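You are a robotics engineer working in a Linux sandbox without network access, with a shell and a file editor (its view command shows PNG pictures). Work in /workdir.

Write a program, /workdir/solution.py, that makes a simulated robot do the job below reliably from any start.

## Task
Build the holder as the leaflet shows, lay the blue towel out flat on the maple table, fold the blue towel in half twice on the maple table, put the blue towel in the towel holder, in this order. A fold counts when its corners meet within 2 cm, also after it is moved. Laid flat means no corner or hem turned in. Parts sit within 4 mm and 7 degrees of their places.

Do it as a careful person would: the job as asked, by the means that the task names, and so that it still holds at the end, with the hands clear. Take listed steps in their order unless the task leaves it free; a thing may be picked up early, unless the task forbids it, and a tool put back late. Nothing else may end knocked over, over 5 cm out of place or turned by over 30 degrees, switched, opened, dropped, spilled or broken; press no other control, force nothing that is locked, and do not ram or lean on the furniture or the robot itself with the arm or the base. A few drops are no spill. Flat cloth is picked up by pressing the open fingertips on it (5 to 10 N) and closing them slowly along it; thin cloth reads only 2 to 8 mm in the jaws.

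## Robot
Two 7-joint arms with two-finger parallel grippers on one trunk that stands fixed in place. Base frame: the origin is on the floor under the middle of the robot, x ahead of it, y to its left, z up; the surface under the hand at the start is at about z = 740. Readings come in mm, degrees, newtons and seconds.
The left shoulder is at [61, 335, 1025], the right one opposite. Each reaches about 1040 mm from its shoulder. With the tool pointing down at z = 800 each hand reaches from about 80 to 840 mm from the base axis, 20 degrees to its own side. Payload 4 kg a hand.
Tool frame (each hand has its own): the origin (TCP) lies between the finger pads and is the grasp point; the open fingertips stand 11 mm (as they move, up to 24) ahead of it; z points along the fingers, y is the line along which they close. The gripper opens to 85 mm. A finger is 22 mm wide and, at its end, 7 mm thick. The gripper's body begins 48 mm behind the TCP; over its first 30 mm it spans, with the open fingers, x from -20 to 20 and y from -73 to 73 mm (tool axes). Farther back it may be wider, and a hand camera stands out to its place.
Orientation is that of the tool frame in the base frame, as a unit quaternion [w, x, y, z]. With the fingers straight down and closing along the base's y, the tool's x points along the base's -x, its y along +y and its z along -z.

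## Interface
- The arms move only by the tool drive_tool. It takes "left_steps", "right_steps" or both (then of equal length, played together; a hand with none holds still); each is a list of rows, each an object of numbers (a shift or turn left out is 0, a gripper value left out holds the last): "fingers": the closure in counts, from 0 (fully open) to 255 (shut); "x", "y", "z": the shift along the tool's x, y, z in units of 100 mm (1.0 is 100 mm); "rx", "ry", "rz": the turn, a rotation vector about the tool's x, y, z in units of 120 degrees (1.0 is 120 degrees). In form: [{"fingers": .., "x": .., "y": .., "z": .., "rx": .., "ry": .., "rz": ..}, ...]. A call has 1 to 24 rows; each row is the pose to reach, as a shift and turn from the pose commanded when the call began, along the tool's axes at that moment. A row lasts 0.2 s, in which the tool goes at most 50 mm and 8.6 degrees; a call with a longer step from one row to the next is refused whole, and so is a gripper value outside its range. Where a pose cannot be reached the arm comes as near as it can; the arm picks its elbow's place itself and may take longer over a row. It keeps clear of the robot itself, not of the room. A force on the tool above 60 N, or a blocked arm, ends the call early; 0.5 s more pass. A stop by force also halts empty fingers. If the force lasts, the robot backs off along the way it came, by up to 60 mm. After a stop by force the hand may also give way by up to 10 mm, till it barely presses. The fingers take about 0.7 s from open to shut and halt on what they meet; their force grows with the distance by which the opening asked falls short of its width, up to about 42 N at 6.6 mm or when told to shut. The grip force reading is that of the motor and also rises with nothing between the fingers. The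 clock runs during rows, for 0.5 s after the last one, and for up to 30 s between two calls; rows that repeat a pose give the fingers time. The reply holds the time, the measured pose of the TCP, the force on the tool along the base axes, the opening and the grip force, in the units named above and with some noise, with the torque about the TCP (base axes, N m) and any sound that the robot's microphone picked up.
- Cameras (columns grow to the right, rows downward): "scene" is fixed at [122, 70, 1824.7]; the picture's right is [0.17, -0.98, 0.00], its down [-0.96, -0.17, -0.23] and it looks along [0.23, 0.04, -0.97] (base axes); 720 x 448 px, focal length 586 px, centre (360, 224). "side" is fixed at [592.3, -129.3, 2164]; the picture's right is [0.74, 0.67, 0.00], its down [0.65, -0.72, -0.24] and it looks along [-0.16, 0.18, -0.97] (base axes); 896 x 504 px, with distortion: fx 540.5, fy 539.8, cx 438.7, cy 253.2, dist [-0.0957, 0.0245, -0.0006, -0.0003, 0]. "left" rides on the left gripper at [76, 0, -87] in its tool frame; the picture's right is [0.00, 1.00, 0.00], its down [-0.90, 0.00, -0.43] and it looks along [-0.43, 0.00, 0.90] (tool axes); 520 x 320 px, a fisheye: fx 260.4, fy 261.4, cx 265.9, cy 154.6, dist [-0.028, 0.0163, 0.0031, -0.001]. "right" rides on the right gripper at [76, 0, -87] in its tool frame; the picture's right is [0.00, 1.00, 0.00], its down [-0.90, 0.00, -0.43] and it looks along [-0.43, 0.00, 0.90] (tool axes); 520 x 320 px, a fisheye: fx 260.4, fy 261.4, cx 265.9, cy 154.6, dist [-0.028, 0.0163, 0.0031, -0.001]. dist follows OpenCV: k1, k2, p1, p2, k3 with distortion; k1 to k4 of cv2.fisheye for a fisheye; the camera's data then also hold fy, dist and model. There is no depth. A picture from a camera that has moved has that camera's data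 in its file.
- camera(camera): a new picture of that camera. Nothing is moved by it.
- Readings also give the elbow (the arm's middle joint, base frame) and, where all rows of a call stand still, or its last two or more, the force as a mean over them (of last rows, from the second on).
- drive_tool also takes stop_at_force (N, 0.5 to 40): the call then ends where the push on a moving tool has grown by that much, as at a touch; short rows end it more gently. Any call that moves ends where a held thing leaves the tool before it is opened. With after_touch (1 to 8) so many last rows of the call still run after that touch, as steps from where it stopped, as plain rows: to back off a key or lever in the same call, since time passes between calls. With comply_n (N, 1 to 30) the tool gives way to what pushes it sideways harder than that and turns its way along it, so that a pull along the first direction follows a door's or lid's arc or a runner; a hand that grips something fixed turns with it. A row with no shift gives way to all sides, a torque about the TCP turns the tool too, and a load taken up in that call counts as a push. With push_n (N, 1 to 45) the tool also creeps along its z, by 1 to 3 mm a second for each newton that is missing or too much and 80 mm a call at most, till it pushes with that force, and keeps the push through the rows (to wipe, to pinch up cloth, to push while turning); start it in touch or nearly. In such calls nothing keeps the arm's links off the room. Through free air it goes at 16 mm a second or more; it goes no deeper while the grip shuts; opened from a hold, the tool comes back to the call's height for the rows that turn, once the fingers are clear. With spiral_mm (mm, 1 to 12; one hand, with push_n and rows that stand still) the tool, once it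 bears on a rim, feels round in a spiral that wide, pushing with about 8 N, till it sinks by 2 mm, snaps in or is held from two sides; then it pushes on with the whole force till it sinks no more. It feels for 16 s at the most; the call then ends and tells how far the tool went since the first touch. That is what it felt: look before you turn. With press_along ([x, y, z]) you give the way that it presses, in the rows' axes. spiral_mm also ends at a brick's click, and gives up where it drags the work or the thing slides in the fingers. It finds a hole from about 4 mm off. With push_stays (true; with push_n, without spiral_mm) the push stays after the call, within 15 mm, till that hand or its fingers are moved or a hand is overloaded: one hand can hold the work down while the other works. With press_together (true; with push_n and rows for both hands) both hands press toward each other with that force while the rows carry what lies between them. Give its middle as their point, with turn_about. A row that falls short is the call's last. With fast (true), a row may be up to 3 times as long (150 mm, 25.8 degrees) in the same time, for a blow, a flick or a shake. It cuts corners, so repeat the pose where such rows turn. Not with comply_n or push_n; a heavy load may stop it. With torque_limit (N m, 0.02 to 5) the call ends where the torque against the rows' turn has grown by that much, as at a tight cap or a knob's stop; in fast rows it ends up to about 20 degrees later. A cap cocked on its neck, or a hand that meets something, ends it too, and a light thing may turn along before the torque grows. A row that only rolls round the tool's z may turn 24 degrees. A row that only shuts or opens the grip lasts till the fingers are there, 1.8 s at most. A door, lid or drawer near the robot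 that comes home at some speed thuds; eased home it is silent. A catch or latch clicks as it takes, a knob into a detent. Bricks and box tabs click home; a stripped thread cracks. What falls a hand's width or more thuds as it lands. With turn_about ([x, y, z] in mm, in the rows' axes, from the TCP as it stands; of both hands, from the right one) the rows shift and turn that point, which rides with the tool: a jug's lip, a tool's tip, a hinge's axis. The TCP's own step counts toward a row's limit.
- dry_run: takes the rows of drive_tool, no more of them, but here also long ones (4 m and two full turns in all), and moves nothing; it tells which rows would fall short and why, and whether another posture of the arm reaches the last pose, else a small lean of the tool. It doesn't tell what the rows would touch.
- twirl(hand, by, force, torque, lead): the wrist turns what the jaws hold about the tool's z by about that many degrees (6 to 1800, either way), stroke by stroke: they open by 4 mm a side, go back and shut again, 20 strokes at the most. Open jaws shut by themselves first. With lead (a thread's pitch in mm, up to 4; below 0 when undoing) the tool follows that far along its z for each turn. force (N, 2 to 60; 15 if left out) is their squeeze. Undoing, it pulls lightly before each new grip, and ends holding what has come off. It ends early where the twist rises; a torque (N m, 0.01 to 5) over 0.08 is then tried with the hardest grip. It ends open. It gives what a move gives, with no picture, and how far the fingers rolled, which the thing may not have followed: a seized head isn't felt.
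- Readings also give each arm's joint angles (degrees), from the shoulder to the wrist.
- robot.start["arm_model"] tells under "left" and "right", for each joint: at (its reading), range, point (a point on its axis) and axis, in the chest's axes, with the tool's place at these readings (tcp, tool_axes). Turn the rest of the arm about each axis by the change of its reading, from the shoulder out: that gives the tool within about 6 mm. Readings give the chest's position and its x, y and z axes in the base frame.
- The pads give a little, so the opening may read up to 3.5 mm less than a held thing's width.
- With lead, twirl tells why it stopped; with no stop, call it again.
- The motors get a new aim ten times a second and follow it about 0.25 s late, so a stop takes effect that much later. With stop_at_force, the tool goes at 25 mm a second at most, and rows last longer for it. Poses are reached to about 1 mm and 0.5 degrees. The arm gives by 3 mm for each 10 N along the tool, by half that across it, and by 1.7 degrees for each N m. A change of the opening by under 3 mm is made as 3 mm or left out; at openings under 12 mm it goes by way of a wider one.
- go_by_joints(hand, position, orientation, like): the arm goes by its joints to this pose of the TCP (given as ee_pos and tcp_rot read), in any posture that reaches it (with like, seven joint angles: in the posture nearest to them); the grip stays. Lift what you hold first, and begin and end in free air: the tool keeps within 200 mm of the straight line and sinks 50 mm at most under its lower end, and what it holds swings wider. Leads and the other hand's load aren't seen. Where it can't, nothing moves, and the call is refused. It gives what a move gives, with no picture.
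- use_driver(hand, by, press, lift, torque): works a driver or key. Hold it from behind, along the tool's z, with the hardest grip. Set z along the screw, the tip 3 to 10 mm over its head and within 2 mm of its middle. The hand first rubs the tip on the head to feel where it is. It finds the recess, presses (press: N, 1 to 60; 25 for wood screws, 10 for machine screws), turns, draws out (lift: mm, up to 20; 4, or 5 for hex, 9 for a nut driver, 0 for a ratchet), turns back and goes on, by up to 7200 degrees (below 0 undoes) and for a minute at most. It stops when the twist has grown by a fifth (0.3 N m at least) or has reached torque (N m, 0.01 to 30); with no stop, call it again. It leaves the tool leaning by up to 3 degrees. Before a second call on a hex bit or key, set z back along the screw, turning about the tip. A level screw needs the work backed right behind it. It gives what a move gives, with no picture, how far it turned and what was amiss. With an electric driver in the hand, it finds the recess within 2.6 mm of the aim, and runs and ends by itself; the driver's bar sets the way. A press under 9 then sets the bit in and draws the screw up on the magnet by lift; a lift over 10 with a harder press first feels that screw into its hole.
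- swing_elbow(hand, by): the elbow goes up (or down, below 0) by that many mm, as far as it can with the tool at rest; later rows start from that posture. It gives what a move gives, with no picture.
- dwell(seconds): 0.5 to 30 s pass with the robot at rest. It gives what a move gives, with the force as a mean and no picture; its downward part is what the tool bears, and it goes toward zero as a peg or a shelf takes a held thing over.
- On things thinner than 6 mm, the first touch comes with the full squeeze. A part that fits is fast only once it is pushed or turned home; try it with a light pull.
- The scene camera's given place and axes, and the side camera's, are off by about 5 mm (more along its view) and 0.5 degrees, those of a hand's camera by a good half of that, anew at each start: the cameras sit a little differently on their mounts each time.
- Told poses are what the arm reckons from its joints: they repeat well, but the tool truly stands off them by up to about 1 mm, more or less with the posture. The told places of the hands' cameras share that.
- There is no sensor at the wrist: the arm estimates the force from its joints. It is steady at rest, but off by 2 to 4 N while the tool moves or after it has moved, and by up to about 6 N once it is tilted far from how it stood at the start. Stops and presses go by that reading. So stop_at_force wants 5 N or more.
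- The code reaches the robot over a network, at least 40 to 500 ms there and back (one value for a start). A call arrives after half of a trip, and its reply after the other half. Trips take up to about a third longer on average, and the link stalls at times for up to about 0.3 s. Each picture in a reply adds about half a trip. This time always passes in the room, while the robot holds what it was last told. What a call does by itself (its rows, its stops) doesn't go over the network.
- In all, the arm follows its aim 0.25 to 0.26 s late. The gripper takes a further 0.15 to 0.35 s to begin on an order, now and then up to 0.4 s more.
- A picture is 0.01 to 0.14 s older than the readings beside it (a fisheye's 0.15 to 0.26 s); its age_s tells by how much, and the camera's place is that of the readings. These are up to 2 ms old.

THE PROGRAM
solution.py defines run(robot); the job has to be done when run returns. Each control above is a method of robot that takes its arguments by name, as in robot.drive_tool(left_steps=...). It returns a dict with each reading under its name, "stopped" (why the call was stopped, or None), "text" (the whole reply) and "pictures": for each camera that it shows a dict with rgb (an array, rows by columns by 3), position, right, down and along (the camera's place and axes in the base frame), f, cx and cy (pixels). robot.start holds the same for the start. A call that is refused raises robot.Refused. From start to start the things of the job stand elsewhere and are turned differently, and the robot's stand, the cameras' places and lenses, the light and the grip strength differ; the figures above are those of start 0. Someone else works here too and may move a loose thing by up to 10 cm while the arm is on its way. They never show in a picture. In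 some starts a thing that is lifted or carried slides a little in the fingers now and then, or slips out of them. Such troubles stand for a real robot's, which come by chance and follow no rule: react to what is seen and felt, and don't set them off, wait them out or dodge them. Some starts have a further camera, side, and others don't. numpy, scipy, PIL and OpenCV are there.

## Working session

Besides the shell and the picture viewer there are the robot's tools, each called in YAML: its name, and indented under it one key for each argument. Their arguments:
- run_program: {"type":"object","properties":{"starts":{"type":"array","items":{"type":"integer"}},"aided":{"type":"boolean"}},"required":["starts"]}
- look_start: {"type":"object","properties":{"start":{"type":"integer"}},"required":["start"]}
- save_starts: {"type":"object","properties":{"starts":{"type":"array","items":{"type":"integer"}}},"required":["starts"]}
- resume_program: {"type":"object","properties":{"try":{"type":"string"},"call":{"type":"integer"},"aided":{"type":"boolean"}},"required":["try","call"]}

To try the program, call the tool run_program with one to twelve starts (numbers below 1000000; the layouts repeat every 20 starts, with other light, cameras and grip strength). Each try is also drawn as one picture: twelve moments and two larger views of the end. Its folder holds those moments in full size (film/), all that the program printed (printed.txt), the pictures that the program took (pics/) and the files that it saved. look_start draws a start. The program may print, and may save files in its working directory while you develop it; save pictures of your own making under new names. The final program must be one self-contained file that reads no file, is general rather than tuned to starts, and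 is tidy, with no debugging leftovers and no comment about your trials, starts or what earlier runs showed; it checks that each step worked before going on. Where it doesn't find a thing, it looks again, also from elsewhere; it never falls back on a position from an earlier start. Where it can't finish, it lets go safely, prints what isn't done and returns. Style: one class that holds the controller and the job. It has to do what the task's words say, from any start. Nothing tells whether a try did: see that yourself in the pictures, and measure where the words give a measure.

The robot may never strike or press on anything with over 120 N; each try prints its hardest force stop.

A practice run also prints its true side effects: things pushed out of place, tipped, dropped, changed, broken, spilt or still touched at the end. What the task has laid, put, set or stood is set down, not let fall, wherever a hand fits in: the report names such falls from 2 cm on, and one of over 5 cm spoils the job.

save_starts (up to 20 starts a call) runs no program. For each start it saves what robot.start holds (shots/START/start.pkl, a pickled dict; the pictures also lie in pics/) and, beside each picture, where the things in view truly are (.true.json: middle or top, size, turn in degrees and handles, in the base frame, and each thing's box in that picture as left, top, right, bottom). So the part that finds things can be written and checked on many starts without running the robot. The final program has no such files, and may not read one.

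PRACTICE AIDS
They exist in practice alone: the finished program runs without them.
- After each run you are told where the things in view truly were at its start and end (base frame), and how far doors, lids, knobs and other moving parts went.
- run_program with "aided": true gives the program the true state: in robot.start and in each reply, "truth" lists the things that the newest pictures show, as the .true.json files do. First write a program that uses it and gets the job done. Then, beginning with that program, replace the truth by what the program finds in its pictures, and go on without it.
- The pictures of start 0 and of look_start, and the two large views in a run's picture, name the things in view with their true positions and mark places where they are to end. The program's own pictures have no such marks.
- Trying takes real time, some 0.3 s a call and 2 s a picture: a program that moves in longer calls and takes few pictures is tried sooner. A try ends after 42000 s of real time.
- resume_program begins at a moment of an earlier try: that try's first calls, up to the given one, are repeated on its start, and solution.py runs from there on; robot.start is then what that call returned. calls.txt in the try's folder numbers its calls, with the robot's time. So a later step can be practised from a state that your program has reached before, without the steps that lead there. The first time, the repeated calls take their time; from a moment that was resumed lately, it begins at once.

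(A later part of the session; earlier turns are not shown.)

View /workdir/v/a2.png

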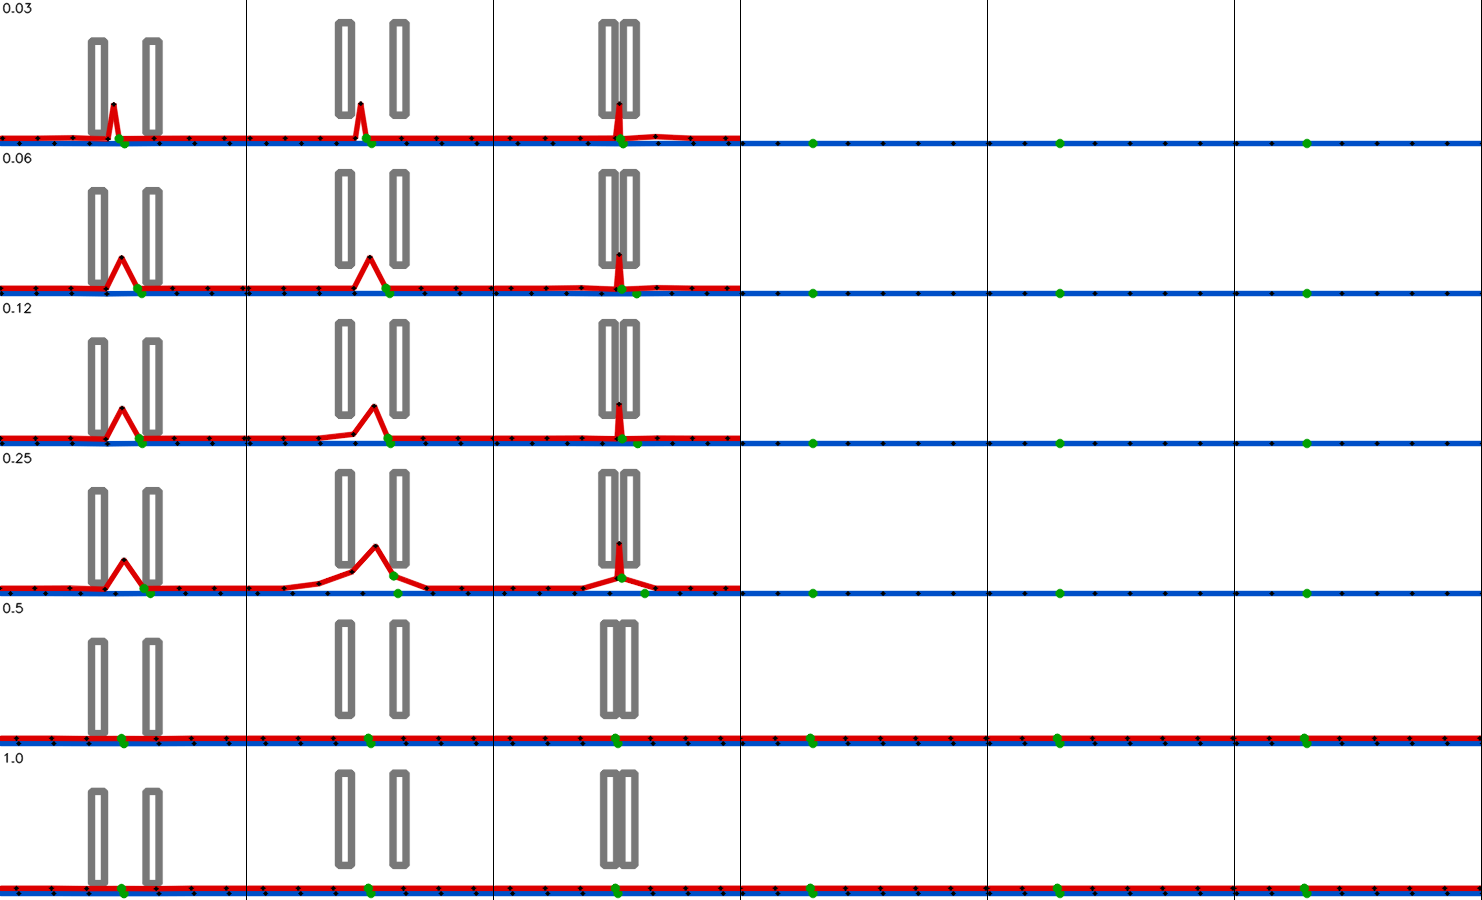

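```bash
cd /workdir; ls; wc -l src/*.py; cat mk2.sh; cat src/a_head.py
```

```text
base.py
c1.py
cloth0.py
cloth1.py
e1.py
e10.py
e11.py
e12.py
e13.py
e14.py
e15.py
e16.py
e17.py
e18.py
e19.py
e2.py
e20.py
e21.py
e22.py
e23.py
e24.py
e25.py
e26.py
e27.py
e28.py
e29.py
e3.py
e30.py
e31.py
e32.py
e33.py
e34.py
e35.py
e36.py
e37.py
e38.py
e39.py
e4.py
e40.py
e41.py
e42.py
e43.py
e44.py
e45.py
e46.py
e47.py
e48.py
e49.py
e5.py
e50.py
e51.py
e52.py
e53.py
e54.py
e55.py
e56.py
e57.py
e58.py
e59.py
e6.py
e60.py
e61.py
e7.py
e8.py
e9.py
f2.py
jl.py
l2.py
lab.py
lab2.py
lg.py
lib0.py
m1.py
m2.py
mk.sh
mk2.sh
mkl.sh
mock.py
mont.py
motion.py
nb.py
nc.py
nd.py
off.py
old
pics
runs
shots
sim
solution.py
src
st.py
start0
sv.sh
t1.py
t10.py
t11.py
t12.py
t13.py
t14.py
t15.py
t16.py
t17.py
t18.py
t19.py
t2.py
t20.py
t21.py
t22.py
t23.py
t24.py
t25.py
t26.py
t27.py
t28.py
t29.py
t3.py
t4.py
t5.py
t6.py
t7.py
t8.py
t9.py
tc.py
tk.py
ts.sh
tv.py
tw.py
tz.py
v
vt.py
  349 src/a_head.py
  220 src/b_move.py
  146 src/c_see.py
  300 src/d_build.py
  294 src/e_towel.py
   56 src/y_dev.py
 1365 total
#!/bin/bash
cd /workdir; cat src/[a-x]_*.py src/y_dev.py lab2.py $1 > solution.py; python -c "import solution"
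"""Build the towel holder, lay the towel flat, fold it twice and put it in the holder.

Lengths are in mm, angles in degrees and forces in N, in the robot's base frame. A hand's pose is
(x, y, z, yaw, pitch, roll), where x, y, z is the place of its shut fingertips. Everything is found
with the two hand cameras, which are first calibrated on the holder's base.
"""
from contextlib import suppress
from itertools import chain, combinations, permutations, product
from types import SimpleNamespace

import cv2
import numpy as np
from scipy.optimize import differential_evolution
from scipy.spatial.transform import Rotation

HANDS = {'left': 1, 'right': -1}                 # each with the sign of y on its side
TABLE = 740.0                   # height of the table top
EDGE = 195.0                    # x of its near edge
TIP = 24.0                      # shut fingertips ahead of the TCP
WRIST = 309.0                   # wrist behind the TCP
UPPER_ARM, FOREARM = 421.0, 314.0
REACH = (268.0, 705.0)          # wrist distances from the shoulder that the arms manage
OPEN = 85.0                     # the jaws' widest opening
CLEAR = 900.0                   # fingertip height for going from place to place
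CARRY = 843.0                   # height of a carried slat's lower edge

BASE = (284.0, 224.0, 19.0)     # parts as length, width, height
SIDE = (260.0, 10.0, 60.0)
CROSS = (236.0, 10.0, 68.0)
GROOVE = (261.8, 11.8, 12.0)
GROOVE_OFFSET = 98.0            # grooves from the base's middle line
NOTCH_OFFSET = 110.0            # a side slat's notch from its middle
BITE = 36.0                     # how far the fingertips reach down a slat
SEARCH = (0, 1.3, -1.3, 2.6, -2.6, 3.9, -3.9, 5.2, -5.2)    # offsets at which a seat is felt for

TOWEL = (390.0, 270.0)
STRIPES = 38.6                  # the pitch of its white stripes, which run lengthwise
MARGINS = (23.5, 13.5)          # the first stripe's middle from either long hem
FLAT, HALF, PACKET = (272.0, 390.0), (276.0, 195.0), (138.0, 197.0)     # in x and y as it lies between folds
PINCH = 48.0                    # the opening from which a ridge of cloth is pinched up
INSET = 12.0                    # how far inside a hem the middle of a fingertip goes

CELL = 2.0                      # the top view's grid covers the table within reach
GRID = np.stack(np.meshgrid(np.arange(150, 720, CELL), np.arange(-560, 800, CELL), indexing='ij'), -1)


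def unit(v):
    return np.asarray(v, float) / (np.linalg.norm(v, axis=-1, keepdims=True) + 1e-12)


def heading(angle):
    return np.array([np.cos(np.radians(angle)), np.sin(np.radians(angle))])


def bearing(v):
    return float(np.degrees(np.arctan2(v[1], v[0])))


def wrap(angle, about=0.0, period=360.0):
    return about + (angle - about + period / 2) % period - period / 2


def angle_between(axes, others):
    return np.degrees(Rotation.from_matrix(axes.T @ others).magnitude())


def pose(place, yaw, pitch=0.0, roll=0.0):
    return np.array([*place, yaw, pitch, roll], float)


def frame(yaw, pitch=0.0, roll=0.0):
    """Tool axes: pitch leans the fingers about their closing line, roll leans them along it."""
    return Rotation.from_euler('ZXY', [yaw, roll, 180 - pitch], degrees=True).as_matrix()


def one_row(origin, start, place, axes):
    """The place and axes, or as much of the way to them as one row may go."""
    shift, turn = place - origin, Rotation.from_matrix(start.T @ axes).as_rotvec(degrees=True)
    share = 1 / max(1, np.linalg.norm(shift) / 49.5, np.linalg.norm(turn) / 8.5)
    return origin + share * shift, start @ Rotation.from_rotvec(share * turn, degrees=True).as_matrix()


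def drawn_back(width):
    """How far the fingertips stand behind their shut place at this opening."""
    return 57 * (np.cos(np.radians(6)) - np.sqrt(1 - (width / 114 - 0.1045) ** 2))


def part(size, middle, axes):
    """A box whose axes run along its length, width and height."""
    return SimpleNamespace(size=size, middle=np.array(middle, float), axes=axes, yaw=bearing(axes[:, 0]))


def standing(size, xy, bottom, yaw, tilt=0.0, lean=0.0):
    """A part with its lowest corner at the height bottom; tilt dips its front end, lean turns it about its length."""
    axes = Rotation.from_euler('ZYX', [yaw, tilt, lean], degrees=True).as_matrix()
    return part(size, [*xy, bottom + abs(axes[2]) @ size / 2], axes)


def foot(thing):
    return thing.middle[2] - abs(thing.axes[2]) @ thing.size / 2


def local(thing, along, across=0.0):
    """The xy of a point given in a part's own axes."""
    return thing.middle[:2] + along * heading(thing.yaw) + across * heading(thing.yaw + 90)


def sample(view, image, points):
    """The image's values where these points show in the view; 0 outside the picture."""
    x, y, z = np.moveaxis((points - view.place) @ view.axes, -1, 0)
    radius = np.hypot(x, y) + 1e-9
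    angle = np.arctan2(radius, z)
    scale = angle * np.polyval([*view.dist[::-1], 1], np.minimum(angle, 1.4) ** 2) / radius
    column, row = x * scale * view.focal[0] + view.centre[0], y * scale * view.focal[1] + view.centre[1]
    return cv2.remap(image, np.atleast_2d(column).astype(np.float32), np.atleast_2d(row).astype(np.float32),
                     cv2.INTER_LINEAR).reshape(x.shape + image.shape[2:])


def overhead(view, image, z):
    """The image as a top view of the plane at height z."""
    return sample(view, image, np.dstack([GRID, np.full(GRID.shape[:2], z)]))


def hits(thing, eye, points):
    """Which sight lines from the eye through the points meet the part."""
    axes, half = thing.axes, np.array(thing.size) / 2
    origin, rays = (eye - thing.middle) @ axes, (points - eye) @ axes + 1e-9
    a, b = (-half - origin) / rays, (half - origin) / rays
    return np.minimum(a, b).max(-1) < np.maximum(a, b).min(-1)


def outline(thing, eye):
    """Points on the part's outline as seen from the eye, and unit normals toward the brighter side."""
    axes, half = thing.axes, np.array(thing.size) / 2
    near = (eye - thing.middle) @ axes
    edges = []
    for (i, j), a, b in product(combinations(range(3), 2), (-1, 1), (-1, 1)):
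        if (a * near[i] > half[i]) != (b * near[j] > half[j]):
            out = a * np.eye(3)[i] + b * np.eye(3)[j]
            edges.append((out * half, 3 - i - j, half[3 - i - j], np.zeros(3)))
    if thing.size == BASE:
        for side, (i, j), a in product((-1, 1), ((0, 1), (1, 0)), (-1, 1)):
            middle = np.array([0, side * GROOVE_OFFSET, half[2]])
            edges.append((middle + a * GROOVE[i] / 2 * np.eye(3)[i], j, GROOVE[j] / 2, middle))
    points, normals = [], []
    for middle, k, length, inside in edges:
        steps = np.linspace(3 - length, length - 3, max(2, int(length / 3)))
        normal = unit(np.cross(middle - near, np.eye(3)[k]))
        points.append(middle + steps[:, None] * np.eye(3)[k])
        normals.append(np.tile(normal * np.sign(normal @ (middle - inside)), (len(steps), 1)))
    return np.vstack(points) @ axes.T + thing.middle, np.vstack(normals) @ axes.T


def inside(thing, xy, margin=0.0):
    """Which of the points lie within the part's footprint, grown by the margin."""
    offset = xy - thing.middle[:2]
    return ((abs(offset @ heading(thing.yaw)) < thing.size[0] / 2 + margin)
            & (abs(offset @ heading(thing.yaw + 90)) < thing.size[1] / 2 + margin))


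def oblongs(evidence, size, rim, least, step=3):
    """The xy and yaw of oblongs, best first, in a top view that is 1 on them and -1 around them."""
    reach = int((np.hypot(*size[:2]) / 2 + rim) / CELL) + 1
    offsets = np.moveaxis(np.mgrid[-reach:reach + 1, -reach:reach + 1], 0, -1) * CELL
    yaws, scores = np.arange(-90, 90, step), []
    for yaw in yaws:
        shape = standing(size, (0, 0), 0, yaw)
        inner = inside(shape, offsets)
        outer = inside(shape, offsets, rim) & ~inner
        kernel = (inner / inner.sum() - outer / outer.sum()).astype(np.float32) / 2
        scores.append(cv2.filter2D(evidence, -1, kernel, borderType=cv2.BORDER_CONSTANT))
    score, yaw = np.max(scores, 0), yaws[np.argmax(scores, 0)]
    while score.max() > least:
        at = np.unravel_index(score.argmax(), score.shape)
        yield GRID[at], float(yaw[at])
        score[inside(standing(size, GRID[at], 0, yaw[at]), GRID, rim)] = 0


def likeness(states, size, views):
    """How well slats match the unexplained walnut and edges in the views; a state holds standing's numbers."""
    half, unit_axes = np.array(size) / 2, np.eye(3)
    edges = [(a * unit_axes[i], b * unit_axes[j], step * unit_axes[3 - i - j], weight)
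             for (i, j), steps, weight in (((1, 2), np.linspace(-0.75, 0.75, 8), 1), ((0, 2), [0], 3),
                                           ((0, 1), [-0.35, 0.35], 2))
             for a, b, step in product((-1, 1), (-1, 1), steps)]
    first, second, steps, weights = map(np.array, zip(*edges))
    rim, out = (first + second + steps) * half, 2.5 * (first + second)
    rounded = (second[:, 2] > 0) & ((first[:, 0] < 0) | (first[:, 0] > 0) & (size == CROSS))
    rim[rounded] -= 1.1 * out[rounded]
    core = np.array(list(product(np.linspace(-0.9, 0.9, 6), [0], (-0.7, 0, 0.7)))) * half
    axes = Rotation.from_euler('ZYX', states[:, 3:], degrees=True).as_matrix()
    middles = states[:, :3] + np.outer(abs(axes[:, 2]) @ half, [0, 0, 1])
    points = middles[:, None] + np.vstack([rim, rim - out, rim + out, core]) @ axes.transpose(0, 2, 1)
    score = 0
    for view in views:
        eye = np.einsum('nij,ni->nj', axes, view.place - middles)
        a, b = (eye @ normals.T > abs(normals) @ half for normals in (first, second))
        on, within, beyond, body = np.split(sample(view, view.unexplained, points), len(rim) * np.arange(1, 4), 1)
        score += (np.average(on[..., 1], 1, (a | b) * weights) + 0.4 * body[..., 0].mean(1)
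                  + 0.3 * np.average((within - beyond)[..., 0], 1, (a ^ b) * weights))
    return score / len(views)


def evolve(seeds, size, views):
    """The score and the slat that evolve from these states."""
    seeds = seeds + np.random.default_rng(0).normal(0, 1.2, (50, 6))
    low, high = seeds.min(0) - [25, 25, 25, 10, 15, 25], seeds.max(0) + [25, 25, 25, 10, 15, 25]
    low[2] = TABLE
    result = differential_evolution(
        lambda states: -likeness(states.T, size, views), list(zip(low, high)), strategy='randtobest1bin', maxiter=200,
        tol=0.002, init=seeds, mutation=(0.4, 0.9), recombination=0.9, polish=False, vectorized=True,
        updating='deferred', seed=0)
    return -result.fun, standing(size, result.x[:2], *result.x[2:])


def best_slat(sizes, views):
    """The score and the slat that match the views best."""
    rng, count, found = np.random.default_rng(0), 4000, []
    walnut = np.mean([overhead(view, view.unexplained[..., 0], TABLE + 35) for view in views], 0)
    cells = GRID[(walnut > 0.25) & (GRID[..., 0] > 220) & (GRID[..., 0] < 560)]
    if len(cells) < 50:
        return 0.0, None
    for leans in (np.zeros(count), np.where(rng.random(count) < 0.5, 90, rng.uniform(20, 160, count))):
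        yaws = np.where(rng.random(count) < 0.5, rng.normal(0, 12, count), rng.uniform(-90, 90, count))
        seeds = np.column_stack([rng.choice(cells, count), TABLE + rng.choice([0, 12, 19, 28, 67], count),
                                 yaws, np.zeros(count), leans])
        seeds = seeds[np.argsort(-likeness(seeds, sizes[0], views))[:50]]
        found += [evolve(seeds, size, views) for size in set(sizes)]
    slat = notched(max(found, key=lambda pair: pair[0])[1], views)
    angles = Rotation.from_matrix(slat.axes).as_euler('ZYX', degrees=True)
    return evolve(np.array([*slat.middle[:2], foot(slat), *angles]), slat.size, views)


def notched(slat, views):
    """The slat with its axes turned so that its notches are where the views show them."""
    places, edge = ([NOTCH_OFFSET], 1) if slat.size == SIDE else ([-GROOVE_OFFSET, GROOVE_OFFSET], -1)
    spots = [((0, 0, edge), (0, 0, edge * slat.size[2] / 2))]
    spots += [((0, side, 0), (0, 5 * side, edge * (slat.size[2] / 2 - depth))) for side in (-1, 1) for depth in (6, 16)]
    scores = {}
    for flip in ((1, 1, 1), (-1, -1, 1), (1, -1, -1), (-1, 1, -1)):
        axes, scores[flip] = slat.axes * flip, 0.0
        for view, along, (normal, spot) in product(views, places, spots):
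            lines = np.add.outer([along, 0.7 * along], np.arange(-8, 9, 1.0))[..., None] * [1, 0, 0] + spot
            points = slat.middle + lines @ axes.T
            notch, plain = sample(view, view.ridge, points).mean(1)
            facing = unit(view.place - points[0, 8]) @ axes @ normal
            scores[flip] += max(facing, 0) ** 2 * (notch - plain - 0.06) * sample(view, view.free, points).min()
    return part(slat.size, slat.middle, slat.axes * max(scores, key=scores.get))


def disc(cells):
    return cv2.getStructuringElement(cv2.MORPH_ELLIPSE, (cells, cells))


def read(image, xy):
    """A top view's values at these places."""
    cells = np.clip(np.rint((xy - GRID[0, 0]) / CELL).astype(int), 0, np.array(image.shape) - 1)
    return image[cells[..., 0], cells[..., 1]]


def own_corners(towel):
    """The places on the towel's outline that look most like its own corners, with the ways of the long and short hem."""
    patch = np.array(list(product((5, 13, 21, 29), np.arange(3, 40, 3.0))))
    rim = np.array([(-6, b) for b in range(-6, 37, 6)] + [(a, -6) for a in range(0, 25, 6)], float)
    found = []
    for yaw, turn in product(range(0, 360, 6), (90, -90)):
        ways = np.array([heading(yaw), heading(yaw + turn)])
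        places = towel.outline[:, None] + patch @ ways
        blue, white = read(towel.blue, places), read(towel.white, places)
        bare = 1 - read(towel.cloth, towel.outline[:, None] + rim @ ways).mean(1)
        for margin in MARGINS:
            off = abs(wrap(patch[:, 1] - margin, 0, STRIPES))
            scores = blue[:, (off > 10) & (patch[:, 1] > 4)].mean(1) * white[:, off < 5].mean(1) * bare ** 2
            found += [(scores[i], i, ways) for i in np.argsort(-scores)[:40]]
    corners = []
    for score, i, ways in sorted(found, key=lambda entry: -entry[0]):
        if len(corners) < 6 and all(np.linalg.norm(towel.outline[i] - corner.xy) > 30 for corner in corners):
            corners.append(SimpleNamespace(xy=towel.outline[i], hems=ways, score=score))
    return corners


def hems(towel):
    """For each hem that starts at a likely corner: its length, how far it shows, and its two ends.

    An end has its xy, its score, and the ways along the hem and into the cloth.
    """
    corners = own_corners(towel)
    for length, order in zip(TOWEL, (1, -1)):
        ends = [SimpleNamespace(xy=corner.xy, score=corner.score, along=corner.hems[::order][0], into=corner.hems[::order][1])
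                for corner in corners]
        for end in ends:
            runs = (towel.outline - end.xy) @ end.along - 0.6 * abs((towel.outline - end.xy) @ end.into)
            xy = towel.outline[runs.argmax()]
            back = unit(end.xy - xy)
            tip = SimpleNamespace(xy=xy, score=0.4, along=back, into=heading(wrap(bearing(back) + 90, bearing(end.into), 180)))
            yield length, runs.max(), end, next(
                (other for other in ends if other.score > 0.6 and np.linalg.norm(other.xy - xy) < 25
                 and other.along @ tip.along > 0.8 and other.into @ tip.into > 0.7), tip)


def four_sides(points):
    """The corners of four straight sides along an outline, anticlockwise from near right, and how far it strays."""
    corners = cv2.boxPoints(cv2.minAreaRect(points.astype(np.float32))).astype(float)
    for _ in range(2):
        lines = []
        for a, b in zip(corners, np.roll(corners, -1, 0)):
            across = unit([a[1] - b[1], b[0] - a[0]])
            along, off = (points - a) @ (b - a) / np.sum((b - a) ** 2), (points - a) @ across
            side = (abs(along - 0.5) < 0.44) & (abs(off) < 25)
            slope, start = np.polyfit(along[side], off[side], 1) if side.sum() > 10 else (0, 0)
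            lines.append(np.cross([*(a + start * across), 1], [*(b + (start + slope) * across), 1]))
        meetings = np.cross(np.roll(lines, 1, 0), lines)
        corners = meetings[:, :2] / meetings[:, 2:]
    strays = [abs(cv2.pointPolygonTest(shape.astype(np.float32), tuple(map(float, point)), True))
              for shape, others in ((corners, points), (points, corners)) for point in others]
    return np.array(sorted(corners, key=lambda corner: bearing(corner - corners.mean(0)))), max(strays)


def measures(towel, size, stray):
    """Whether the towel lies as an oblong of this size, from which its outline strays by no more than this."""
    return towel.stray < stray and np.all(abs(towel.sides - [*size, *size]) < stray + 3)


def striped_middle(towel, xy, across):
    """The point near xy that the top layer's stripes show to be midway between its long hems."""
    offsets = (GRID - xy) @ across
    near = (towel.cloth > 0) & (abs((GRID - xy) @ [-across[1], across[0]]) < 55) & (abs(offsets) < 2.5 * STRIPES)
    wave = (towel.white[near] - towel.white[near].mean()) @ np.exp(2j * np.pi * offsets[near] / STRIPES)
    stripe = np.angle(wave) * STRIPES / (2 * np.pi) + 1.4
    return xy + across * (stripe - np.sign(stripe - 2) * (MARGINS[0] - MARGINS[1]) / 2)


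def crease_grips(towel, right, left, insets, yaws, splay):
    """The hands' poses at both ends of a line across the towel, in that line's own axes; its middle and its bearing."""
    middle, turn = (right + left) / 2, bearing(left - right)
    along, across = ((towel.outline - middle) @ heading(turn + angle) for angle in (0, 90))
    z = TABLE + 11 * np.sin(np.radians(splay))
    return {hand: pose([along[(abs(across) < 18) & (side * along > 0)].mean() - side * inset, 0, z], yaw, -side * splay)
            for (hand, side), inset, yaw in zip(HANDS.items(), insets, yaws)}, middle, turn


def placed(grips, xy, turn, up=0.0, roll=0.0):
    """The grips' poses for a crease through xy at this bearing, the wrists leaning to its left by roll."""
    return {hand: pose([*(xy + grip[0] * heading(turn)), grip[2] + up], turn + grip[3], grip[4], -roll * heading(grip[3])[0])
            for hand, grip in grips.items()}


class TowelJob:
    """The controller and the job."""
```

```bash
cd /workdir; cat src/e_towel.py | head -420
```

```text
    # ------------------------------------------------------------------ handling the towel

    def towel_view(self, hand, y):
        xy = (470, y + 110) if hand == 'left' else (385, y - 110)
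        return self.vantage(hand, xy, 1170, -180, 0, 14)

    def see_towel(self):
        """Look for the towel with both hands, beside the holder first, and note how much table is free for it."""
        holder = max(local(self.base, a * BASE[0] / 2, BASE[1] / 2)[1] for a in (-1, 1))
        apart = max(0, 300 - (self.at['left'] - self.at['right'])[1]) / 2
        for aside in (0, apart) if apart else ():
            self.go({hand: self.at[hand] + pose([0, side * aside, max(0, CLEAR - self.at[hand][2])], 0)
                     for hand, side in HANDS.items()})
        for y in holder + np.array([230, 30, 400]):
            for hand in sorted(HANDS, key=lambda hand: HANDS[hand] * (self.at[hand][1] - y)):
                self.travel({hand: self.towel_view(hand, y)}, widths={hand: OPEN}, hold=1)
            towel = self.towel_in([self.look(hand) for hand in HANDS])
            if towel:
                board = cv2.erode(towel.other.astype(np.uint8), np.ones((5, 5))) > 0
                board &= (abs(GRID[..., 0] - 400) < 160) & (GRID[..., 1] > holder + 300)
                limit = GRID[board][:, 1].min(initial=self.lane[1] if self.lane else holder + 500)
                self.lane = holder, max(limit, holder + 430)
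                return towel
        raise RuntimeError('the towel was not found')

    def footing(self, hand, xy, yaw, splay=0.0, z=TABLE):
        """The pose in which both fingertips touch down here, the wrist leaning to its own side or as its reach demands."""
        splay *= -HANDS[hand] * np.sin(np.radians(yaw))
        aims = [pose([*xy, z + 11 * abs(np.sin(np.radians(pitch)))], yaw, pitch)
                for pitch in sorted(range(-40, 41, 2), key=lambda pitch: abs(pitch - splay))]
        return next((aim for aim in aims if REACH[0] + 3 < self.posture(hand, aim)[1] < REACH[1] - 3), aims[0])

    def stroke(self, outward, start, end, push):
        """Shut or open the fingers along the cloth while they press on it; only the outward one moves, if there is one."""
        self.press(outward, push)
        rows = int(abs(end - start) / 4)
        widths = np.interp(np.arange(1, rows + 4), [0, rows], [start, end])
        paths = {hand: [self.at[hand] + pose((drawn_back(width) - drawn_back(start)) * self.axes(hand)[:, 2]
                                             + np.append(way, 0) * (width - start) / 2, 0)
                        for width in widths] for hand, way in outward.items()}
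        if not self.play(paths, dict.fromkeys(outward, widths), push_n=push):
            self.grip(outward, end)

    def touch(self, aims, width):
        """Set the fingertips down at this opening."""
        self.travel({hand: aim + pose([0, 0, 45], 0) for hand, aim in aims.items()}, widths=dict.fromkeys(aims, width))
        self.go({hand: aim + pose(drawn_back(width) * frame(*aim[3:])[:, 2], 0) for hand, aim in aims.items()},
                step=8, stop_at_force=9)

    def pinch(self, aims, outward=None, width=PINCH, bulk=(1, 20), pause=0):
        """Pinch up a ridge of cloth with each hand; if one does not read as thick as bulk, all are smoothed out again.

        With pause, the fingers stop at that opening and ease off the table, so that an inner layer keeps up.
        """
        outward = {hand: outward[hand] if outward else (0, 0) for hand in aims}
        self.touch(aims, width)
        self.cn('touch')
        self.stroke(outward, width, pause, 7)
        low = {hand: self.at[hand] + pose([0, 0, 2], 0) for hand in aims}
        if pause:
            self.cn('tent')
            self.shift(aims, [0, 0, 7])
            self.play({hand: [self.at[hand]] * 7 for hand in aims}, dict.fromkeys(aims, np.linspace(pause, -20, 8)[1:]))
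        self.shift(aims, [0, 0, 4], hold=2)
        self.cn('closed')
        if not all(bulk[0] < self.width(hand) < bulk[1] for hand in aims):
            self.go(low)
            self.stroke(outward, 0, width, 5)
            raise InterruptedError(self.tip(next(iter(aims)))[:2])
        self.held.update(dict.fromkeys(aims, 1.0))
        self.shift(aims, [0, 0, 36], step=10)

    def lay(self, ends, toward, drop, brush, start=1.0, low=22, taut=False):
        """Bring the hanging towel down along a curve on which its lower hem trails over the table."""
        def curve(u, above=0):
            high = start * (1 - u)
            back = drop * high + brush * (0.2 * high + 0.8 * high ** 3) if taut else (drop + brush) * high ** 1.6
            return {hand: end + pose([*(-back * toward), drop * high + low * u + above], 0)
                    for hand, end in ends.items()}
        if start == 1:
            self.carry(curve(0, 25), step=22, ease=True, hold=3)
        self.go(curve(0), step=16)
        self.trace(curve, step=20, ease=True)

    def wipe(self, ends):
        """Let the hanging towel down in front of the table and draw it over the edge, which opens its lower hem."""
        for x, z, pitch in ((-10, 260, 28), (-20, 120, 30), (55, 120, 20), (135, 120, 0)):
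            self.go({hand: pose([EDGE + x, end[1], TABLE + z], end[3], pitch) for hand, end in ends.items()},
                    step=20 if x < 0 else 14, ease=x < 0)

    def unpinch(self, ends, outward, width):
        """Set the pinched ridge down inward, so that the flap beyond it lies outward, and smooth it out."""
        self.held = {}
        self.go({hand: end + pose([*(-15 * outward[hand]), 3], 0) for hand, end in ends.items()}, step=6)
        self.stroke({hand: 1.5 * way for hand, way in outward.items()}, 0, width, 4)
        self.shift(ends, [0, 0, 70], step=20)

    def corner_grip(self, hand, end, line, place):
        """The pose for pinching a hem's end, and the yaw that turns the hem onto the line at its new place."""
        xy = end.xy + INSET * end.into + (PINCH / 2 + 9 if end.score > 0.6 else 15) * end.along
        turn = wrap(bearing(-HANDS[hand] * line) - bearing(end.along))
        easy = (self.easy_yaw(hand, place) + self.easy_yaw(hand, xy) + turn) / 2
        yaw = wrap(bearing(line) + 90, easy, 180)
        return self.footing(hand, xy, yaw - turn), yaw

    def clearest_hem(self, towel, rng):
        """The length of the hem to lift the towel by, its end for each hand, and whether it is a far hem with open corners."""
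        choices = []
        for length, shown, *pair in hems(towel):
            ends = dict(zip(HANDS, sorted(pair, key=lambda end: end.xy @ [0.7, -1])))
            scores = [end.score for end in pair]
            far = length == TOWEL[0] and pair[0].into[0] < -0.5
            beyond = 2 * any(np.linalg.norm(end.xy - self.shoulder[hand][:2]) > 860 or end.xy[0] < EDGE + 5
                             for hand, end in ends.items())
            merit = sum(scores) + min(shown / length, 1) + 0.4 * (far and scores[1] > 0.6) - beyond + rng.normal(0, 0.03)
            choices.append((merit, length, ends, far and min(scores) > 0.85))
        return max(choices, key=lambda choice: choice[0])[1:]

    def spread(self, length, ends, width):
        """Lift the towel by the ends of a hem, stretch that and lay the towel down."""
        self.say(f'{length} ' + ' '.join(f'{c.xy} {c.score:.2f} a{bearing(c.along):.0f} i{bearing(c.into):.0f}' for c in ends.values()), [])
        line = np.array([0, 1] if length == TOWEL[0] else [-1, 0])
        toward = np.rint(heading(bearing(line) + wrap(bearing(ends['right'].into) - bearing(ends['right'].along)) + 180))
        drop, gap = sum(TOWEL) - length - INSET, length - 92
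        middle = np.array([400, np.mean(self.lane)])
        place = middle + toward * 0.45 * drop
        grips = {hand: self.corner_grip(hand, end, line, place + HANDS[hand] * line * gap / 2) for hand, end in ends.items()}
        outward = {hand: -end.along for hand, end in ends.items()}
        if np.linalg.norm((grips['left'][0] - grips['right'][0])[:2]) < 200:
            first, second = sorted(HANDS, key=lambda hand: -ends[hand].score)
            self.use(first)
            self.pinch({first: grips[first][0]}, None, width)
            outward[second] = 0, 0
        self.pinch({hand: grips[hand][0] for hand in HANDS if hand not in self.held}, outward, width)

        def held(xy, gap, up=0):
            return {hand: self.footing(hand, xy + side * line * gap / 2, grips[hand][1], 16) + pose([0, 0, up], 0)
                    for hand, side in HANDS.items()}
        self.carry(held(middle, min(gap, np.linalg.norm((self.at['left'] - self.at['right'])[:2])), drop + 25), step=25, ease=True)
        if not self.go(held(middle, gap, drop + 25), step=5, stop_at_force=6):
            gap = (self.at['left'] - self.at['right'])[:2] @ line - 4
        self.say(f'gap {gap:.0f}')
        aims = held(place, gap)
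        if toward[0] > 0:
            self.wipe(aims)
        self.lay(aims, toward, drop, 50, 0.47 if toward[0] > 0 else 1)
        self.unpinch(aims, {hand: side * line for hand, side in HANDS.items()}, width + 6)

    def unroll(self, towel):
        """Drag the towel toward the robot under the fingertips, which rolls out what is tucked under its far side."""
        way = min(140, towel.outline[:, 0].min() - EDGE - 10)
        self.touch({hand: self.footing(hand, towel.middle + [-10, side * 115], -180) for hand, side in HANDS.items()}, 0)
        self.press(HANDS, 6)
        self.shift(HANDS, [-way, 0, 0], step=10, push_n=6)
        self.say('dragged')
        self.shift(HANDS, [0, 0, 70], step=20)

    def open_out(self, towel, attempt, width=PINCH):
        """Make one move toward a flat towel."""
        length, ends, ready = self.clearest_hem(towel, np.random.default_rng(attempt))
        roomy = towel.outline[:, 0].min() > EDGE + 70
        self.dragged = not (self.dragged or ready) and roomy and towel.cloth.sum() * CELL ** 2 > 0.62 * np.prod(TOWEL)
        self.unroll(towel) if self.dragged else self.spread(length, ends, width)

    def crease_down(self, ends, toward, drop, brush, sweep=0):
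        """Lay the towel down by its crease, let go, and sweep the crease over or draw the fingers off it."""
        self.lay(ends, toward, drop, brush, low=9, taut=True)
        self.cn('low')
        self.grip(HANDS, 23)
        if sweep:
            self.shift(HANDS, [0, 0, 10], step=10)
            self.shift(HANDS, [*(sweep * toward), 10], step=10)
        self.go({hand: self.at[hand] + pose(-45 * self.axes(hand)[:, 2], 0) for hand in HANDS}, step=12)
        self.go({hand: pose(self.at[hand][:3] + [0, 0, 60], *self.at[hand][3:5]) for hand in HANDS})
        self.cn('free')

    def fold_once(self, towel):
        """Pinch the line across the flat towel's middle at both its ends, lift it and lay the towel down doubled."""
        a, b, c, d = towel.corners
        grips, middle, turn = crease_grips(towel, (a + d) / 2, (b + c) / 2, (13.5, 13.5), (-180, 0), 0)
        # Pinching askew takes out the shear with which the towel lies, so that its halves hang in line.
        askew = np.clip(2 * (np.linalg.norm(b - d) - np.linalg.norm(a - c)), -12, 12)
        self.say(f'askew {askew:.0f}', [])
        self.pinch({hand: aim + pose([0, 0, 0], askew) for hand, aim in placed(grips, middle + [0, 1], turn).items()})
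        drop = (TOWEL[0] - PINCH) / 2
        self.go(placed(grips, middle, turn, drop + 45), step=20)
        self.cn('hung')
        self.crease_down(placed(grips, np.array([410, self.lane[0] + 125]), 0, 0, -30), heading(-90), drop + 15, 55)

    def fold_again(self, towel, width):
        """Fold the doubled towel in the same way, across the first fold."""
        a, b, c, d = towel.corners
        right, left = (striped_middle(towel, (near + far) / 2, unit(far - near)) for near, far in ((a, b), (d, c)))
        self.say(f'centre {right} {left} outline {(a + b) / 2} {(c + d) / 2}', [])
        grips, middle, turn = crease_grips(towel, right, left, (16, 15), (-360, -360), 6)
        self.pinch(placed(grips, middle, turn), None, width, (3.3, 7.5), 14)
        drop = (TOWEL[1] - width) / 2
        self.shift(HANDS, [0, 0, drop], step=20)
        self.cn('hung')
        self.crease_down(placed(grips, np.array([390, middle[1]]), 90, 0, 20), heading(180), drop + 17, 35)

    def lift_packet(self, towel, drop):
        """Pin the packet this far from its open side, push its crease up against that finger and lift it."""
        a, b, c, d = towel.corners
        grips, middle, turn = crease_grips(towel, b + drop * unit(a - b), c + drop * unit(d - c), (20, 18), (-360, -360), 6)
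        outward = heading(turn + 90)
        self.pinch(placed(grips, middle + PINCH / 2 * outward, turn, 0, 2), dict.fromkeys(HANDS, outward), bulk=(3.5, 7.5))
        self.shift(HANDS, [0, 0, drop + 10], step=20)
        self.cn('hung')
        return grips

    def settle(self, towel, drop):
        """Lift the packet by its crease and lay it down again, which evens its layers out."""
        grips = self.lift_packet(towel, drop)
        self.crease_down(placed(grips, np.array([365, towel.middle[1]]), 90), heading(180), drop + 20, 45, 30)

    def stow(self, towel, drop):
        """Lift the packet by its crease and lay it into the holder over the left wall."""
        grips = self.lift_packet(towel, drop)
        self.shift(HANDS, [0, 0, 40])
        self.carry(placed(grips, local(self.base, -18, 140), self.base.yaw + 180, drop + 100), step=22, ease=True, hold=1)
        seen = self.see_base([self.look('right')])
        self.say(f'base again {seen} {self.base.middle} {self.base.yaw:.1f}')
        self.cn('over')
        ends = placed(grips, local(self.base, -18, 74 - drop), self.base.yaw + 180, BASE[2])
        self.crease_down(ends, heading(self.base.yaw - 90), drop + 20, 45, 25)

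    def see_stowed(self):
        """The towel as it shows from above the holder."""
        self.use('right')
        views = []
        for along in (-50, 20):
            self.travel({'right': self.vantage('right', local(self.base, along), 1120, self.base.yaw - 180, 0, 14)},
                        widths={'right': OPEN}, hold=1)
            views.append(self.look('right'))
        return self.towel_in(views, TABLE + BASE[2] + 6)

    def fetch(self, towel):
        """Lift the towel off the holder by one pinch and let it down on the free table."""
        room = cv2.distanceTransform(towel.cloth, cv2.DIST_L2, 3)
        for name in self.seated:
            room[inside(self.slat_place(name), GRID, 35)] = 0
        xy = GRID[np.unravel_index(room.argmax(), room.shape)]
        yaw = wrap(self.base.yaw + 90, self.easy_yaw('right', xy), 180)
        self.use('right')
        self.pinch({'right': self.footing('right', xy, yaw, 0, TABLE + BASE[2] * inside(self.base, xy, 20))})
        self.shift(['right'], [0, 0, 370], step=20)
        self.cn('hung')
        for x, up, step in ((470, 400, 30), (350, 20, 20)):
            self.go({'right': self.footing('right', (x, self.lane[0] + 190), yaw, 0, TABLE + up)}, step=step, ease=True)
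        self.let_go('right', 30)

    def pack_towel(self):
        """Flatten the towel, fold it twice and stow it, going on from how it is seen to lie after each move."""
        stage, misses, slack = 0, 0, 0
        for attempt in range(40):
            if stage == 3:
                self.find_base('right')
            towel = self.see_towel()
            before, stage = stage if misses < 3 else 0, 0
            try:
                if inside(self.base, towel.outline, -15).any():
                    self.begin('F', towel)
                    self.fetch(towel)
                elif measures(towel, FLAT, 11 + slack):
                    self.begin('1', towel)
                    self.fold_once(towel)
                    stage, slack = 1, 0
                elif before == 1 and measures(towel, HALF, 17):
                    self.begin('2', towel)
                    self.fold_again(towel, self.W2[misses])
                    stage = 2
                elif before == 2 and measures(towel, PACKET, 12):
                    self.begin('3', towel)
                    self.settle(towel, self.D3[misses])
                    stage = 3
                elif before == 3 and measures(towel, PACKET, 6):
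                    self.begin('4', towel)
                    self.stow(towel, self.D4[misses])
                    towel = self.see_stowed()
                    self.begin('5', towel)
                    if towel and measures(towel, PACKET[::-1], 9) and inside(self.base, towel.outline, 5).all() and self.accept():
                        return
                else:
                    self.begin('O', towel)
                    slack = min(slack + 3 * measures(towel, FLAT, 20), 6)
                    self.open_out(towel, attempt, self.narrow(towel))
                misses = 0
            except InterruptedError:
                self.say('SLIPPED')
                stage, misses = before, misses % 3 + 1
                self.set_down()
        raise RuntimeError('the towel did not come to lie right')
```

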